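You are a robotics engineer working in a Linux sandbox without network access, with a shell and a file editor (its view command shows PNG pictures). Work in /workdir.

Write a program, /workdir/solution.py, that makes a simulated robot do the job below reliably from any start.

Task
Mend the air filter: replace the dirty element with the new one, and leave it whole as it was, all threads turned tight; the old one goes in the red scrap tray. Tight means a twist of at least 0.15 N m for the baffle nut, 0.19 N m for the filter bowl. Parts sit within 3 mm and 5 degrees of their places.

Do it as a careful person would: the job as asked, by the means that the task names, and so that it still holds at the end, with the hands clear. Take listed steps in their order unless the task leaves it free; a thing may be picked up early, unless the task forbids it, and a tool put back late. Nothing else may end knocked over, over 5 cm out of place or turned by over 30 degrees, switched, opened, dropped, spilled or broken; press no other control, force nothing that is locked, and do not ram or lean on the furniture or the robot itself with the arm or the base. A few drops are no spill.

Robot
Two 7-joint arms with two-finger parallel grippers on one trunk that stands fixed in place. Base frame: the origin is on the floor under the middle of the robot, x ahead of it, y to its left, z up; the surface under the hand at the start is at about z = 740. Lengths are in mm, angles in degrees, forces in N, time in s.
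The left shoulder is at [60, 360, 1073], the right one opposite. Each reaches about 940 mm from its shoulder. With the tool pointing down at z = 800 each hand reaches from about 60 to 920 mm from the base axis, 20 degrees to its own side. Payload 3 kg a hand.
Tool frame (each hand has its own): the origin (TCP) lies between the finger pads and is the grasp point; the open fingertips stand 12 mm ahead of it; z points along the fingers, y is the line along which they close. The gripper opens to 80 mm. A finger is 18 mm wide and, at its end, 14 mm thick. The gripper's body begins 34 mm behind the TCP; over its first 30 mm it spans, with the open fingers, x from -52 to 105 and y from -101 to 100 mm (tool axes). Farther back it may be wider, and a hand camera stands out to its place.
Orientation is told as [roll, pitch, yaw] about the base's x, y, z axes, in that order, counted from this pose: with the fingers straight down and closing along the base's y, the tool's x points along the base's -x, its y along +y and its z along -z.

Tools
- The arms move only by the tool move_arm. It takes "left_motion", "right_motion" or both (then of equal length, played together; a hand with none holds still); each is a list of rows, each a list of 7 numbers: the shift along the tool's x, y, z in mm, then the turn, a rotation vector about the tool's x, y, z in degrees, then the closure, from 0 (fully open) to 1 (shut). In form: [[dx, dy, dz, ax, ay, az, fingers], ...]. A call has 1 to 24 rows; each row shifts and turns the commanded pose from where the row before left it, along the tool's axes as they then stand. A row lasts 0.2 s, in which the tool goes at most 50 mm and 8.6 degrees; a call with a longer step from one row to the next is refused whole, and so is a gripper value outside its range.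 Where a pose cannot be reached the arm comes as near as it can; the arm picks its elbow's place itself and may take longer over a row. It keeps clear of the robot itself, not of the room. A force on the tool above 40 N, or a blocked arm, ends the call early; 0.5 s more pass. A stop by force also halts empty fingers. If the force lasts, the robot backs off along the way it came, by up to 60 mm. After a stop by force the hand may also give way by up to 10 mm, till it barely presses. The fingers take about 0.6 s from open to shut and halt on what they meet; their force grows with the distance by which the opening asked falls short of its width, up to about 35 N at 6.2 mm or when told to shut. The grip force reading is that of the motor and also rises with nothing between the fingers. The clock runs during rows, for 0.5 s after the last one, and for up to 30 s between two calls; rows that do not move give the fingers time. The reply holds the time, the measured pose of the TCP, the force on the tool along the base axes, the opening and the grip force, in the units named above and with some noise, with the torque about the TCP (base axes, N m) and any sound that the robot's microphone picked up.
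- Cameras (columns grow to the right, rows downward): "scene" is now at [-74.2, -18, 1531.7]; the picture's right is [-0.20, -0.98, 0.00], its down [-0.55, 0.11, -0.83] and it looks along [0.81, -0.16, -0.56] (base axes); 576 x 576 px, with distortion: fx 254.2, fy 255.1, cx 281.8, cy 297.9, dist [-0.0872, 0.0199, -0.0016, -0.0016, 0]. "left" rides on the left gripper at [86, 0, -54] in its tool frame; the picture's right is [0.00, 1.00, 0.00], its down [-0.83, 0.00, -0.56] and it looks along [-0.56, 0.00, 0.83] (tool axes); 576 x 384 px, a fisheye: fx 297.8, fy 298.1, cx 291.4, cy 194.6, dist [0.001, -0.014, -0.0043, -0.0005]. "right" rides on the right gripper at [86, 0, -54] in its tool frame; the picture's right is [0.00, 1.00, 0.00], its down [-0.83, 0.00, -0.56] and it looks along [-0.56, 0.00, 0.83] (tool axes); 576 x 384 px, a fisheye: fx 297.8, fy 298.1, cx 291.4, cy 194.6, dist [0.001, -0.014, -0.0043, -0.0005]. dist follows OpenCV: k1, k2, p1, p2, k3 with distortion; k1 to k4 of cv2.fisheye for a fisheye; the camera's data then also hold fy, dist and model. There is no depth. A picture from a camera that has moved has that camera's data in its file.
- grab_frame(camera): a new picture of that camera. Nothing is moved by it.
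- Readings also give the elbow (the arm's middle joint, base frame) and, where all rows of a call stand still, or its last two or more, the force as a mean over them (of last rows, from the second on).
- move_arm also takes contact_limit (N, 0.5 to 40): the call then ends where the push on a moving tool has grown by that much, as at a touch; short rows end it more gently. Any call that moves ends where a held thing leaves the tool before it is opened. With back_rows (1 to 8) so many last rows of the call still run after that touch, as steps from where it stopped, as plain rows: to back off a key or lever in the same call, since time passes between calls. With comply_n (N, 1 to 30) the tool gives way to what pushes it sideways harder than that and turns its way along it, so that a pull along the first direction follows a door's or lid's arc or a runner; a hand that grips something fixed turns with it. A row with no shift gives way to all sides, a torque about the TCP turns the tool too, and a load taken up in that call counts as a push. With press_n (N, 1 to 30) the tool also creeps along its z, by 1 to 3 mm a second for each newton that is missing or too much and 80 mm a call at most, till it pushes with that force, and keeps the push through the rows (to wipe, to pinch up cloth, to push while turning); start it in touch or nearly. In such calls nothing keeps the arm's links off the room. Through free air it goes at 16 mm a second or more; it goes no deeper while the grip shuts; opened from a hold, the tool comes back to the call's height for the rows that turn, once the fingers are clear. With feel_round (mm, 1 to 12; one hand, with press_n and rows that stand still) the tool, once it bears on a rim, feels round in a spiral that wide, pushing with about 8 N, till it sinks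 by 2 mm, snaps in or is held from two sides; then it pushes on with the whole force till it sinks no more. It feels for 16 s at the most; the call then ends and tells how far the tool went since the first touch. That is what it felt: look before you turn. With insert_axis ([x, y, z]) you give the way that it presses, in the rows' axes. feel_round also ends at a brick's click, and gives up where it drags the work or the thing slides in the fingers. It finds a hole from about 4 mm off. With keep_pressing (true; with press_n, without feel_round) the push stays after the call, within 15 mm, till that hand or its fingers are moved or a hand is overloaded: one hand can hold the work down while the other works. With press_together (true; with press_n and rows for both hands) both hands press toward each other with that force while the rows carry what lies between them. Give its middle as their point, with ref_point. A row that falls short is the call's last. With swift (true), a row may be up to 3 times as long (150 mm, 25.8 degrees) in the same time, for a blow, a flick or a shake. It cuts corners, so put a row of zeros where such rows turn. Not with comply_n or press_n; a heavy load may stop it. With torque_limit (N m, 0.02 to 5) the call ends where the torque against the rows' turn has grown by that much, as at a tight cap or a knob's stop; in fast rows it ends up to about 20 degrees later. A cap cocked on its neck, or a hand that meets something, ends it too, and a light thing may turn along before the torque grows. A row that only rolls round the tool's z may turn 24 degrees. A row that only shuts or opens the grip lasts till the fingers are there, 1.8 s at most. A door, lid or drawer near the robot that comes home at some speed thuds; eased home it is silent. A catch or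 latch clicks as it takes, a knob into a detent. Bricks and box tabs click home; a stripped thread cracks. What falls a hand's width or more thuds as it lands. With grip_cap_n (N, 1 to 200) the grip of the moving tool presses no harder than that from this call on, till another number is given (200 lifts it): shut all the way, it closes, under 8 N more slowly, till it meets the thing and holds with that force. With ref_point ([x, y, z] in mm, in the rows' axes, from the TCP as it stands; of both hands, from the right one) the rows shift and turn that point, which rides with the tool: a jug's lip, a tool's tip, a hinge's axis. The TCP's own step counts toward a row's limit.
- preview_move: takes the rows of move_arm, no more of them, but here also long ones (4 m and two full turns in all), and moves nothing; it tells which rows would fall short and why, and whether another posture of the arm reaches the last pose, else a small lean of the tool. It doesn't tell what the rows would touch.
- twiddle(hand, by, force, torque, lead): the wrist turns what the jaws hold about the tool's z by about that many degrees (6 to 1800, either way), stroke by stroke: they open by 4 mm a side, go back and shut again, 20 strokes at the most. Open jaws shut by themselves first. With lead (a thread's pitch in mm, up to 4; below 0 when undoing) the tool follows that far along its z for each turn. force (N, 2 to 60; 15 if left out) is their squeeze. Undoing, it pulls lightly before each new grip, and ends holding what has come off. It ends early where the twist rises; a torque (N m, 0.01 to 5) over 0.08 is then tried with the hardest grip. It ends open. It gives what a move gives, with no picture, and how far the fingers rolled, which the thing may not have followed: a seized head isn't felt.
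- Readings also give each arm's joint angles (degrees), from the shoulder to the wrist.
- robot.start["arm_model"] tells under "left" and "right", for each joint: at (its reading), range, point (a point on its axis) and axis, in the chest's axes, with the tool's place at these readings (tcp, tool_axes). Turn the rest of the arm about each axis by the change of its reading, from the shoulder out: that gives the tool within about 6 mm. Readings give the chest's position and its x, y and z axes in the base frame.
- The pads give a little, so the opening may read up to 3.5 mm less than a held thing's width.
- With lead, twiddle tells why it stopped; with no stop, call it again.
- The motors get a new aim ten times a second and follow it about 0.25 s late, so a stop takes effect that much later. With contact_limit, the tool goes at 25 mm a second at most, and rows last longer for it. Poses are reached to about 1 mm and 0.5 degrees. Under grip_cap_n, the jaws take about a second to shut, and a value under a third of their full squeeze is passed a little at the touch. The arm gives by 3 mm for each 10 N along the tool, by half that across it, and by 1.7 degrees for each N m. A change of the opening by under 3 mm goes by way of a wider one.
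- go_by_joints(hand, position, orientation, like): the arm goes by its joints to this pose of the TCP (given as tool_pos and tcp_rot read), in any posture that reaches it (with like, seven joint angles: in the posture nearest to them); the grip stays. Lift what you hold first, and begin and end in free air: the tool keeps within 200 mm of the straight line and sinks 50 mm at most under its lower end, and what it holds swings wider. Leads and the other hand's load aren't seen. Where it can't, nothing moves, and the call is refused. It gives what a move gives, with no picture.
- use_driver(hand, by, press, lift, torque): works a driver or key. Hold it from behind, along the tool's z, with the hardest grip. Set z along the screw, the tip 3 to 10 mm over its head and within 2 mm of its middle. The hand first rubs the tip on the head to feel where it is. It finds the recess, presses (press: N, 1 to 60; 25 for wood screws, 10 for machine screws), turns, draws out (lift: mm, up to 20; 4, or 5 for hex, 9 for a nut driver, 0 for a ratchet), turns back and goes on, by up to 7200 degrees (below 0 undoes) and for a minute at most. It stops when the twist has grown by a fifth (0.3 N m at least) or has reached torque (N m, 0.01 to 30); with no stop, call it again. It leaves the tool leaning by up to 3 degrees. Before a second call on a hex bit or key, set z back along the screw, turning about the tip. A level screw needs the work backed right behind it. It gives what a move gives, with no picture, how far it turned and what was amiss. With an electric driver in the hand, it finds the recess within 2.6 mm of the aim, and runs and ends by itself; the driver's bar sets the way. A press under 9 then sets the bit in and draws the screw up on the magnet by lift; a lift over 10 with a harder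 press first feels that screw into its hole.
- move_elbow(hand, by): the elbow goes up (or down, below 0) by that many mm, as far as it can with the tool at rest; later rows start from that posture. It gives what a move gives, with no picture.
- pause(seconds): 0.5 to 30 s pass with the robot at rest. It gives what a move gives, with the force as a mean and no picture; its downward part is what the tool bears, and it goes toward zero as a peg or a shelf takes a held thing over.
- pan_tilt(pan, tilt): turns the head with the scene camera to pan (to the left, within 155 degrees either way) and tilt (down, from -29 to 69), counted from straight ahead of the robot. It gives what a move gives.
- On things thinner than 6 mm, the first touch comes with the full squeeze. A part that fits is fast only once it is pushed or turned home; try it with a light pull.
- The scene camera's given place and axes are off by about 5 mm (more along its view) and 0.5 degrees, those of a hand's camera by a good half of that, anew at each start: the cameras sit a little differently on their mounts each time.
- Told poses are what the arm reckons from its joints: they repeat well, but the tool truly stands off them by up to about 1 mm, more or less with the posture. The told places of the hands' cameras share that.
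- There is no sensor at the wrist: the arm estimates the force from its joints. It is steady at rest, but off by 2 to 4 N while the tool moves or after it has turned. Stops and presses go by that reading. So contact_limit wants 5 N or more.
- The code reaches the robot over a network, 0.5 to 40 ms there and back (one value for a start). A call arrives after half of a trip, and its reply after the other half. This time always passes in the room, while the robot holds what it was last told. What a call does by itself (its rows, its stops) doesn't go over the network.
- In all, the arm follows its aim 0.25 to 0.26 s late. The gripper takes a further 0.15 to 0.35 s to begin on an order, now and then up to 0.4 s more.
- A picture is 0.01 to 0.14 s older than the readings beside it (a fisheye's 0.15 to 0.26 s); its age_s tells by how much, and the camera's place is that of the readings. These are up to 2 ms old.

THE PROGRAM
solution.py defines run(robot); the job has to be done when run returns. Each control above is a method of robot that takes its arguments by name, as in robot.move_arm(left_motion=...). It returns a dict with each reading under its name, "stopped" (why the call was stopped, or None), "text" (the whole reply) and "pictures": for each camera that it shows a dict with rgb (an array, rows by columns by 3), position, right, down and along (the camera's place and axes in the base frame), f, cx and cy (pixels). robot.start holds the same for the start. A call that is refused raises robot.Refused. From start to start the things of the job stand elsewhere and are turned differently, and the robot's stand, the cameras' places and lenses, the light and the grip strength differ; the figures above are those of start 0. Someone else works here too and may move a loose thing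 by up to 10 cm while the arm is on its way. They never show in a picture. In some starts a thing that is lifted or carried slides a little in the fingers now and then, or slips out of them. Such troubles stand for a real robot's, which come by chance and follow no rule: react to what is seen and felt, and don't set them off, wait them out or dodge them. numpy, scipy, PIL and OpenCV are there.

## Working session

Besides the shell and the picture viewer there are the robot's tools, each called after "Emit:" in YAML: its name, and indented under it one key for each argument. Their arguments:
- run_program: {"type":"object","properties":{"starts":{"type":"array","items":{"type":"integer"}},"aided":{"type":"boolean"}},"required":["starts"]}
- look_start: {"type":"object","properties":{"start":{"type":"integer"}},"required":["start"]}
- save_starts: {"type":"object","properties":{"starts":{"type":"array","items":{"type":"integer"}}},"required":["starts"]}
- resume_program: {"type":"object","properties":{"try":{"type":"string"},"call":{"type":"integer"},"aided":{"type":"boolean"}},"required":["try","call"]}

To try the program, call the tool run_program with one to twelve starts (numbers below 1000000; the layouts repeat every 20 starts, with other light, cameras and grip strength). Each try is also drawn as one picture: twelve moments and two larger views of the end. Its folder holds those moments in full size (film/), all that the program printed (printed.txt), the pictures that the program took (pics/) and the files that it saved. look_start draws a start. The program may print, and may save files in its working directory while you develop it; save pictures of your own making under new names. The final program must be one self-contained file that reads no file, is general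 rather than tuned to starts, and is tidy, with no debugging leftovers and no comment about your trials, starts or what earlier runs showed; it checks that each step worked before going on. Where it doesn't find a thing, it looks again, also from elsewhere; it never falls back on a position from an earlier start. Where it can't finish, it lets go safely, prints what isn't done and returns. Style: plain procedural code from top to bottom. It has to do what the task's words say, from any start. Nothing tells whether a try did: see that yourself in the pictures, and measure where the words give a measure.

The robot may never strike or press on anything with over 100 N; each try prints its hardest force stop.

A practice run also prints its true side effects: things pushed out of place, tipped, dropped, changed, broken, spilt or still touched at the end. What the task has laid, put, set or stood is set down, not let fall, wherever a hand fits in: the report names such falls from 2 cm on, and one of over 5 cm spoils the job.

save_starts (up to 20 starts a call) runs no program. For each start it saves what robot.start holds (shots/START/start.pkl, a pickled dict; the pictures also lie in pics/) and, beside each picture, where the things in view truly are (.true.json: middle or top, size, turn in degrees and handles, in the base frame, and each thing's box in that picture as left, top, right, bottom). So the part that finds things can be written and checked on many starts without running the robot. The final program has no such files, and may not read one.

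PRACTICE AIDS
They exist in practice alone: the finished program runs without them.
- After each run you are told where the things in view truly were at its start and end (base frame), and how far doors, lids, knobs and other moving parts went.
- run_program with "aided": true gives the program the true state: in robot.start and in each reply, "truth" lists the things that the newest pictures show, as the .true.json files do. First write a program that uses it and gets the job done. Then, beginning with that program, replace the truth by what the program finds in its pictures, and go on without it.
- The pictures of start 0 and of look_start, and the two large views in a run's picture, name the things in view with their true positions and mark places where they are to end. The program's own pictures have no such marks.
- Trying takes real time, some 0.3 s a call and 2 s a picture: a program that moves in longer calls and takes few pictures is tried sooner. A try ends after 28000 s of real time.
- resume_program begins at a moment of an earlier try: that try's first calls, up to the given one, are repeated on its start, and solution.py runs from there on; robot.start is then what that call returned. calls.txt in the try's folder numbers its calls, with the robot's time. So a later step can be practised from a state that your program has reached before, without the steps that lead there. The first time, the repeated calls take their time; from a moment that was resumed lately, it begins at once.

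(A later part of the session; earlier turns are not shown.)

View /tmp/m236.png

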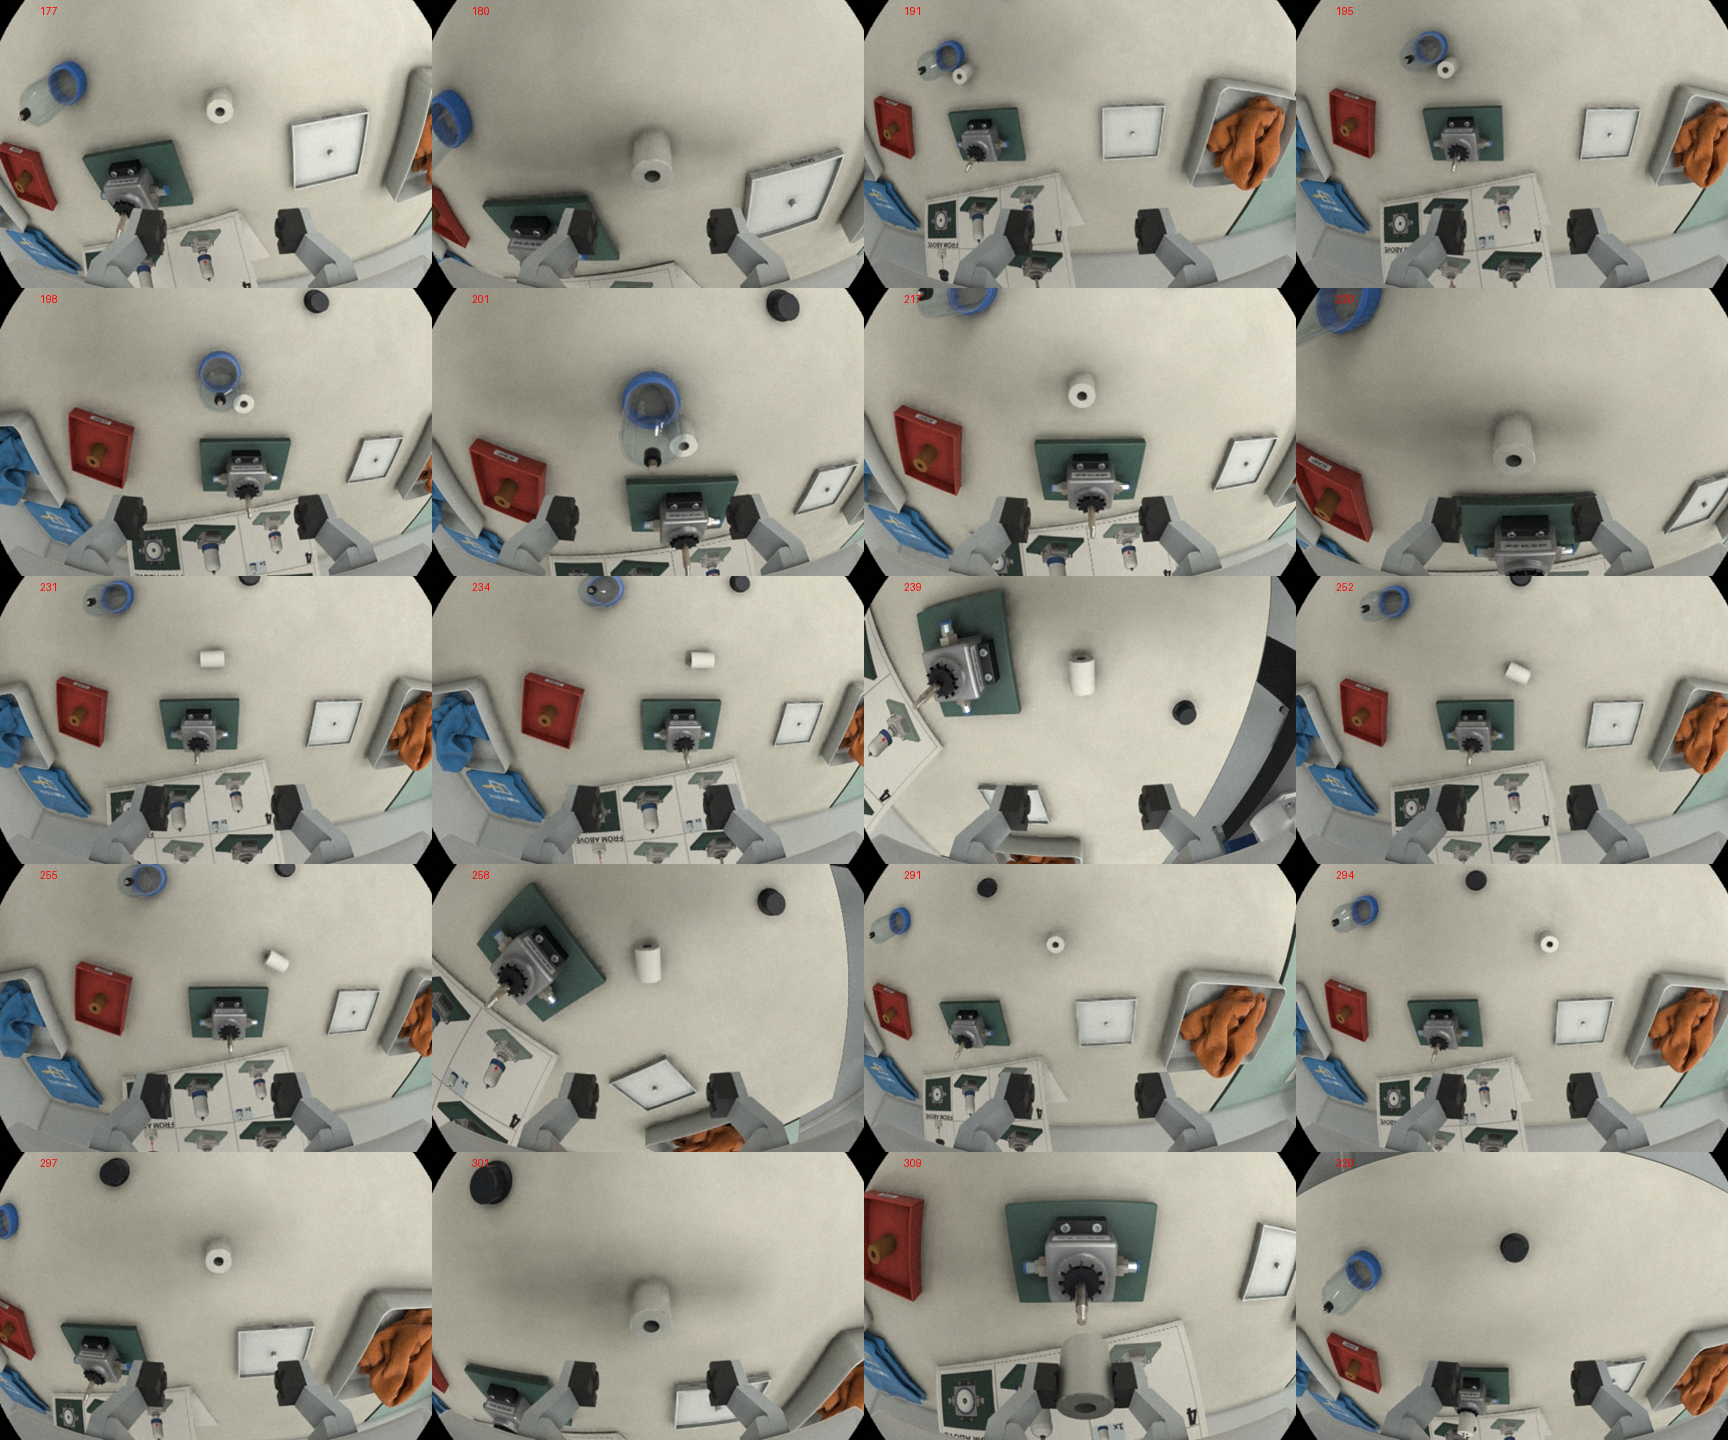

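```bash
cd /workdir && sed -n 470,950p solution.py
```

```text
        job.plate = spot_plate(pics) if len(pics) > 2 else None
        if job.plate is not None:
            return
        pics = pics + [look_from_above(job, np.array(xy))]
    raise RuntimeError("the filter is nowhere to be seen")


def calibrate(job):
    """Measure the filter's plate and how the hand's camera sits, from views all round the plate."""
    for _ in range(3):
        xy = within_reach(job.hand, job.plate)
        pics = [look_from_above(job, xy)]
        for yaw in (0, -90, -180):
            travel(job, xy, TRAVEL_HEIGHT + 15, yaw * SIDE[job.hand])
            pics.append(look(job))
        fit = fit_plate(pics, job.plate)
        if fit is not None:
            job.plate, job.mounts[job.hand] = fit[:3], fit[3:]
            job.views += pics
            return
        find_filter(job, pics)
    raise RuntimeError("the filter's plate can't be measured")


def hover_over_filter(job, z):
    """Go over the filter and measure anew where its axis stands. True if nothing stopped the hand."""
    for _ in range(3):
        if not travel(job, job.plate, z):
            return False
        fit = fit_plate([look(job)], job.plate)
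        if fit is None:
            find_filter(job, [])
            continue
        moved, job.plate = gap(fit, job.plate), fit[:3]
        if moved < 3:
            return True
    raise RuntimeError("the filter's plate can't be measured")


def tilts_of(job, name):
    return PARTS[name].tilts if name in job.fallen and name != TRAY else [0]


def search(job, name):
    """Look for a thing from above: first where it was last, then all round the filter. True if it is found."""
    stands = list(job.plate[:2] + LOOKOUTS)
    if name in job.places:
        stands.insert(0, job.places[name][:2] - [20, 0])
    for xy in stands:
        if job.opening > 0:
            use_hand(job, xy)
        xy = within_reach(job.hand, xy - [0, 45 * SIDE[job.hand]])
        pics = [look_from_above(job, xy + [0, aside * SIDE[job.hand]]) for aside in (0, 90)]
        job.views += pics
        place = seen_in_both(*pics, name, job.plate, tilts_of(job, name))
        if place is not None:
            job.places[name] = place
            return True
    return False


def find(job, name):
    """Look for a thing, and if need be look again in case it has toppled."""
    for _ in range(2):
        if search(job, name):
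            return
        job.fallen.add(name)
    raise RuntimeError(f"the {name} is nowhere to be seen")


def is_in_tray(job, name):
    find(job, TRAY)
    return any(shows_in_tray(pic, name, job.places[TRAY]) for pic in job.views[-2:])


def seat_of(job, name):
    return upright(job.plate, PARTS[name].seat)


def grip_height(name, place):
    """The TCP's height for holding the part as it stands or lies at this place."""
    return BENCH + PARTS[name].width / 2 + 2 if place[3] else place[2] + PARTS[name].grip


def carry_height(name):
    return PARTS[name].carry + PARTS[name].grip


def crowding(job, name, place, yaw):
    """How near the hand, holding the part at this place, comes to the other things; 0 if they are well clear."""
    posts = [(job.plate[:2], 25, BENCH + 145), (job.plate[:2], 55, BENCH + 55)]
    posts += [(job.plate[:2] + spin(job.plate[2]) @ corner, 35, PLATE_TOP) for corner in CORNERS * (PLATE_HALF - 28)]
    posts += [(job.places[TRAY][:2], 75, BENCH + TRAY_HEIGHT)]
    posts += [(job.plate[:2] + [LEAFLET_BEHIND, y], 0, np.inf) for y in np.linspace(-LEAFLET_HALF, LEAFLET_HALF, 9)]
    posts += [(job.plate[:2] + [x, side * BASKETS_ASIDE], 0, BENCH + 70)
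              for x in range(-120, 121, 30) for side in SIDE.values()]
    posts += [(at[:2], PARTS[other].width / 2, at[2] + PARTS[other].height)
              for other, at in job.places.items() if other not in (name, TRAY)]
    cost = 0
    for xy, radius, top in posts:
        local = (xy - place[:2]) @ spin(yaw)
        for ahead, length, width, underside in HAND_BOXES:
            if top + 8 > grip_height(name, place) + underside:
                room = (np.abs(local - [ahead, 0]) - [length, width]).max() - radius
                cost += max(0, 25 - room) ** 2
    return cost


def free_yaw(job, name, place):
    """The yaw that suits the part and leaves the hand most room, unlike those at which it was blocked there."""
    yaws = SIDE[job.hand] * np.arange(-120, 51, 10)
    if place[3]:
        yaws = SIDE[job.hand] * ((SIDE[job.hand] * place[4] + np.array([90, 270])) % 360 - 270)
    blocked = [yaw for at, yaw in job.blocked if gap(at, place) < 15]
    return min(yaws, key=lambda yaw: crowding(job, name, place, yaw) + 3 * abs(yaw)
               + 1e5 * sum(abs(yaw - other) < 40 for other in blocked))


def free_spot(job, name, room=155):
    """A bare place in front of the filter that both hands reach, away from the other things and their ways to it."""
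    others = [at[:2] + share * (job.plate[:2] - at[:2])
              for other, at in job.places.items() if other != name for share in (0, 0.5, 1)]
    spots = [xy for xy in job.plate[:2] + grid(-260, -139, -180, 181, 20).reshape(-1, 2)
             if all(reaches(hand, xy) for hand in SIDE)]
    spots.sort(key=lambda xy: 0.2 * gap(xy, job.plate) - min(room, *(gap(xy, at) for at in others)))
    for xy in spots:
        if any(is_bare(pic, xy) for pic in job.views):
            return upright(xy, BENCH)
    raise RuntimeError(f"there is no room on the bench for the {name}")


# ---------------------------------------------------------------- threads

def thread_height(name, turns_out):
    """The TCP's height for holding a part in the filter, so many turns off its seat."""
    return PARTS[name].seat + PARTS[name].grip + PARTS[name].pitch * turns_out


def close_on(job, name, z, way, squeeze=200):
    """Come down on a part in the filter and grip it at this height, for a stroke this way. False if it isn't there."""
    part = PARTS[name]
    for _ in range(2):
        if hover_over_filter(job, TRAVEL_HEIGHT):
            if part.turns:
                roll_to(job, stroke_start(job, way))
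            glide(job, job.plate, part.seat + part.height + 26)
            feel_down(job, job.plate, z)
            set_fingers(job, 0, squeeze)
        if holds(job, name):
            return True
        let_go(job, name)
    return False


def regrip(job, name, z, way, squeeze=200):
    """Let go of a part in the filter, roll the wrist back for a stroke this way and grip it again at this height."""
    set_fingers(job, PARTS[name].width + 18)
    roll_to(job, stroke_start(job, way))
    feel_down(job, job.plate, z)
    set_fingers(job, 0, squeeze)
    if not holds(job, name):
        let_go(job, name)
        if not close_on(job, name, z, way, squeeze):
            raise RuntimeError(f"the {name} can't be gripped")


def turn_part(job, name, angle, step=23.5, **options):
    """Turn the gripped part along its thread, leaning on it a little to steady the loose filter."""
    push = np.array([0, 0, 1.5, 0, 0, 0])
    play(job, [push, *twist_steps(angle, PARTS[name].pitch, step), -push], **options)


def comes_free(job):
    """Pull lightly at the gripped part."""
    return play(job, [[0, 0, -2, 0, 0, 0]] * 4, contact_limit=8)


def unscrew(job, name):
    """Undo the gripped part stroke by stroke, to just short of its thread's end."""
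    total = PARTS[name].turns * 360 - 25
    strokes = int(total / STROKE) + 1
    for stroke in range(1, strokes + 1):
        turn_part(job, name, -total / strokes)
        regrip(job, name, thread_height(name, total / 360 * stroke / strokes), -1)


def draw_off(job, name):
    """Turn the gripped part back little by little under a light pull, until it rises off its thread."""
    part = PARTS[name]
    for _ in range(20):
        z = reading(job, "tool_pos")[2]
        play(job, [[0, 0, -3, 0, 0, 0], STILL, STILL, STILL])
        for _ in range(6):
            if reading(job, "tool_pos")[2] < z + 1.5:
                play(job, [*twist_steps(-15, part.pitch), STILL, STILL])
        if reading(job, "tool_pos")[2] > z + 1.5 and comes_free(job) or not holds(job, name):
            return
        regrip(job, name, thread_height(name, part.turns - 0.3), -1)
    raise RuntimeError(f"the {name} doesn't come off")


def nudge(job, name):
    """Turn the gripped part on a little and let go. The twist that it bore is what the arm loses by that."""
    play(job, twist_steps(PARTS[name].nudge))
    torque = reading(job, "wrist_torque")[2]
    set_fingers(job, PARTS[name].width + 14)
    job.now = job.robot.pause(seconds=0.5)
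    return torque - reading(job, "wrist_torque")[2]


def tighten(job, name):
    """Nudge the part on until it is tight in the mean of eight noisy readings, or twice far tighter than that."""
    part, twists = PARTS[name], []
    for margin in (0.05, 0.025, 0):
        regrip(job, name, part.seat + part.tight_grip, 1)
        for _ in range(int(STROKE / part.nudge)):
            twists = np.r_[twists[-7:], nudge(job, name)]
            if len(twists) == 8 and twists.mean() > part.tight + margin or np.sum(twists > part.tight + 0.27) > 1:
                print(f"The {name} is tight, at about {twists[-4:].mean():.2f} N m.")
                return
            set_fingers(job, 0)
    raise RuntimeError(f"the {name} doesn't get tight")


def start_thread(job, name):
    """Set the held part on its thread and turn it in a little. True if it then resists a light pull."""
    for _ in range(3):
        if not (roll_to(job, stroke_start(job, 1) - 60) and seek_seat(job, name)):
            return False
        axis = np.r_[job.plate[:2] - reading(job, "tool_pos")[:2], 0] @ tool_axes(*tool_angles(job))
        turn_part(job, name, 150, step=8, ref_point=axis.tolist())
        if not comes_free(job):
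            return holds(job, name)
    return False


def screw_on(job, name):
    """Start the held part on its thread, run it down and tighten it. False if the thread doesn't take."""
    part = PARTS[name]
    if not start_thread(job, name):
        return False
    job.screwed.add(name)
    left = part.turns * 360 - 150
    strokes = int((left - 15) / STROKE) + 1
    angle = (left - 15) / strokes
    for stroke in range(strokes):
        regrip(job, name, thread_height(name, (left - stroke * angle) / 360), 1, part.squeeze)
        turn_part(job, name, angle)
    tighten(job, name)
    return True


# ---------------------------------------------------------------- taking and putting

def grip_in_filter(job, name):
    """Grip a part that sits in the filter, and unscrew it if need be. False if it isn't there."""
    if not close_on(job, name, thread_height(name, 0 if name in job.screwed else PARTS[name].turns), -1):
        return False
    if name in job.screwed:
        unscrew(job, name)
        job.screwed.remove(name)
    if PARTS[name].turns:
        draw_off(job, name)
    return True


def grip_on_bench(job, name):
    """Grip a free part, after a look from afar and, if it stands, one from close by. True if it is held."""
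    part, place = PARTS[name], job.places[name]
    yaw = free_yaw(job, name, place)
    if not travel(job, place, max(TRAVEL_HEIGHT, place[2] + part.height + 130), yaw):
        return False
    far = look(job)
    seen = next((at for at in sightings(far, name, place[2], tilts_of(job, name)) if gap(at, place) < 12), None)
    if seen is not None and not (name == NEW and place[3]):
        glide(job, place, place[2] + part.height + 45, step=5, contact_limit=10)
        seen = seen_in_both(far, look(job), name, job.plate, tilts_of(job, name))
    if seen is None or gap(seen, place) > 15:
        return False
    job.places[name] = seen
    yaw = free_yaw(job, name, seen) if seen[3] else yaw
    glide(job, seen, seen[2] + part.height + 35, yaw, step=5, contact_limit=10)
    if not feel_down(job, seen, grip_height(name, seen)):
        job.blocked.append((seen, yaw))
        if not seen[3] or reading(job, "tool_pos")[2] > grip_height(name, seen) + 15:
            return False
    set_fingers(job, 0)
    return holds(job, name)


def let_go(job, name):
    set_fingers(job, PARTS[name].width + 26)
    glide(job, reading(job, "tool_pos"), TRAVEL_HEIGHT, step=25)


def set_down(job, name, place, yaw):
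    """Carry the held part to this place and lower it until it rests there. False if it doesn't get there."""
    z = grip_height(name, place)
    if not (travel(job, place, carry_height(name), yaw) and glide(job, place, z + 45)):
        return False
    feel_down(job, place, z - 6)
    if not holds(job, name) or reading(job, "tool_pos")[2] > z + SLIDE:
        return False
    let_go(job, name)
    job.places[name] = place
    return True


def put_in_tray(job, name):
    """Stand the held part in the middle of the red tray, wherever that is by now. True if it is seen there."""
    for _ in range(3):
        tray = job.places[TRAY]
        if not (reaches(job.hand, tray) and travel(job, tray, carry_height(name))):
            return False
        for seen in sightings(look(job), TRAY, BENCH):
            if gap(seen, tray) < 25:
                job.places[TRAY], place = seen, upright(seen, TRAY_FLOOR)
                return set_down(job, name, place, free_yaw(job, name, place)) and is_in_tray(job, name)
        find(job, TRAY)
    return False


def seek_seat(job, name):
    """Lower the held part onto the filter, feeling round where it catches. True if it bears on its seat or thread."""
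    z = thread_height(name, PARTS[name].turns)
    touched = not feel_down(job, job.plate, z - 8)
    for slack in (1.5, 2.5, SLIDE, SLIDE):
        if holds(job, name) and reading(job, "tool_pos")[2] > z + slack:
            play(job, [STILL, STILL], press_n=8, feel_round=4)
            touched = not feel_down(job, reading(job, "tool_pos"), z - 8)
    return touched and holds(job, name) and reading(job, "tool_pos")[2] < z + slack


def put_in_filter(job, name):
    """Fit the held part into the filter and let go of it. False if it doesn't go in."""
    part = PARTS[name]
    if not (hover_over_filter(job, carry_height(name)) and holds(job, name)):
        return False
    if not (screw_on if part.turns else seek_seat)(job, name):
        return False
    let_go(job, name)
    job.places[name] = seat_of(job, name)
    return True


def put_on_bench(job, name):
    spot = free_spot(job, name)
    return set_down(job, name, spot, free_yaw(job, name, spot))


def lift(job, name):
    return glide(job, reading(job, "tool_pos"), carry_height(name), step=15) and holds(job, name)


def stand_up(job, name):
    """Lay the held, toppled part down with its top toward the robot, grip it aslant and tip it onto its foot.

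    The arm that is farther away does the tipping: close to its shoulder, a hand can't lean freely.
    """
    part, (tilt, heading) = PARTS[name], job.places[name][3:]
    spot = free_spot(job, name, room=250) + [0, 0, 0, tilt, 0]
    backwards = np.cos(np.radians(tool_angles(job)[0] - heading)) < 0
    if not set_down(job, name, spot, -180 * SIDE[job.hand] * backwards):
        return
    xy = spot[:2] - [(part.tip_grip - part.height / 2) * np.sin(np.radians(tilt)), 0]
    switch_to(job, max(SIDE, key=lambda hand: gap(spot, shoulder(hand))))
    job.opening = 80
    travel(job, xy, TRAVEL_HEIGHT)
    glide(job, xy, BENCH + 80, lean=-20)
    feel_down(job, xy, grip_height(name, spot) + 1, lean=-20)
    set_fingers(job, 0)
    if holds(job, name) and glide(job, xy, BENCH + part.tip_grip + 30, step=15):
        roll_to(job, -155 * SIDE[job.hand])
        glide(job, xy, BENCH + part.tip_grip + 30, lean=part.tip_lean)
    if holds(job, name):
        feel_down(job, xy, BENCH + 10, lean=tool_angles(job)[1])
    set_fingers(job, 80)
    glide(job, xy, TRAVEL_HEIGHT, lean=tool_angles(job)[1], step=15)
    straighten_arm(job)


def make_room(job, name):
    """Stand the bowl elsewhere if this part has come so near to it that the hand can't get at it."""
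    bowl, place = job.places[BOWL], job.places[name]
    if name != BOWL and bowl[2] == BENCH and gap(bowl, place) < (140 if place[3] else 80):
        bring(job, BOWL, put_on_bench)


def bring(job, name, put):
    """Take the part from wherever it is and put it away, starting over when it has moved, slipped or jammed."""
    for _ in range(12):
        make_room(job, name)
        is_fitted = job.places[name][2] > PLATE_TOP
        place = seat_of(job, name) if is_fitted else job.places[name]
        goal = {put_in_filter: job.plate, put_in_tray: job.places[TRAY], put_on_bench: place}[put]
        use_hand(job, place, goal)
        job.opening = min(80, PARTS[name].width + 30)
        if job.hand not in job.mounts:
            calibrate(job)
        if not (grip_in_filter if is_fitted else grip_on_bench)(job, name):
            let_go(job, name)
            find(job, name)
            continue
        if lift(job, name) and job.places[name][3]:
            stand_up(job, name)
        elif holds(job, name) and reaches(job.hand, goal) and put(job, name):
            return
        if holds(job, name) and lift(job, name) and put_on_bench(job, name):
            continue
        if holds(job, name):
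            raise RuntimeError(f"the {name} can't be set down")
        print(f"Looking where the {name} has got to.")
        let_go(job, name)
        job.fallen.add(name)
        job.places[name] = upright(reading(job, "tool_pos"), BENCH)
        if put is put_in_tray and is_in_tray(job, name):
            return
        if gap(job.places[name], job.plate) < 10 or not search(job, name):
            job.places[name] = seat_of(job, name)
    raise RuntimeError(f"the {name} keeps getting away")


# ---------------------------------------------------------------- the job

def survey(job):
    """Find the filter, the new element and the red tray."""
    pics = {camera: develop(pic) for camera, pic in job.now["pictures"].items()}
    job.views += pics.values()
    stand_aside(job)
    job.hand = "left"
    find_filter(job, job.views)
    for name in (BOWL, NUT, DIRTY):
        job.places[name] = seat_of(job, name)
    for name in (NEW, TRAY):
        for hand in SIDE:
            for place in sightings(pics[hand], name, BENCH):
                if can_stand(job.plate, place):
                    job.places[name] = place
        find(job, name)


def check_tray(job):
    """Fetch the dirty element back if it is no longer in the red tray."""
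    if not is_in_tray(job, DIRTY):
        job.fallen.add(DIRTY)
        find(job, DIRTY)
        bring(job, DIRTY, put_in_tray)


def give_up(job):
    """Lower whatever is held, onto the bare bench if it is being carried and there is room, and let go."""
    if job.opening == 0 and reading(job, "grip_width") > 3:
        z = reading(job, "tool_pos")[2]
        with suppress(RuntimeError):
            if z > carry_height(NUT) - 5:
                travel(job, free_spot(job, None), z)
        feel_down(job, reading(job, "tool_pos"), BENCH + 14)
    set_fingers(job, reading(job, "grip_width") + 26)


def run(robot):
    job = SimpleNamespace(robot=robot, now=robot.start, hand="right", opening=80, plate=None,
                          places={}, screwed={BOWL, NUT}, fallen=set(), mounts={}, views=[], blocked=[])
    steps = [("find the things", survey),
             ("take off the filter bowl", bring, BOWL, put_on_bench),
             ("take off the baffle nut", bring, NUT, put_on_bench),
             ("put the dirty element in the red tray", bring, DIRTY, put_in_tray),
             ("fit the new element", bring, NEW, put_in_filter),
             ("screw the baffle nut tight", bring, NUT, put_in_filter),
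             ("screw the filter bowl tight", bring, BOWL, put_in_filter),
             ("see that the dirty element is still in the red tray", check_tray)]
    try:
        while steps:
            _, action, *arguments = steps[0]
            action(job, *arguments)
            steps.pop(0)
        print("The air filter is mended.")
    except (RuntimeError, robot.Refused) as reason:
        print(f"Stopped: {reason}. Not done: {'; '.join(step[0] for step in steps)}.")
        give_up(job)
    stand_aside(job)
```

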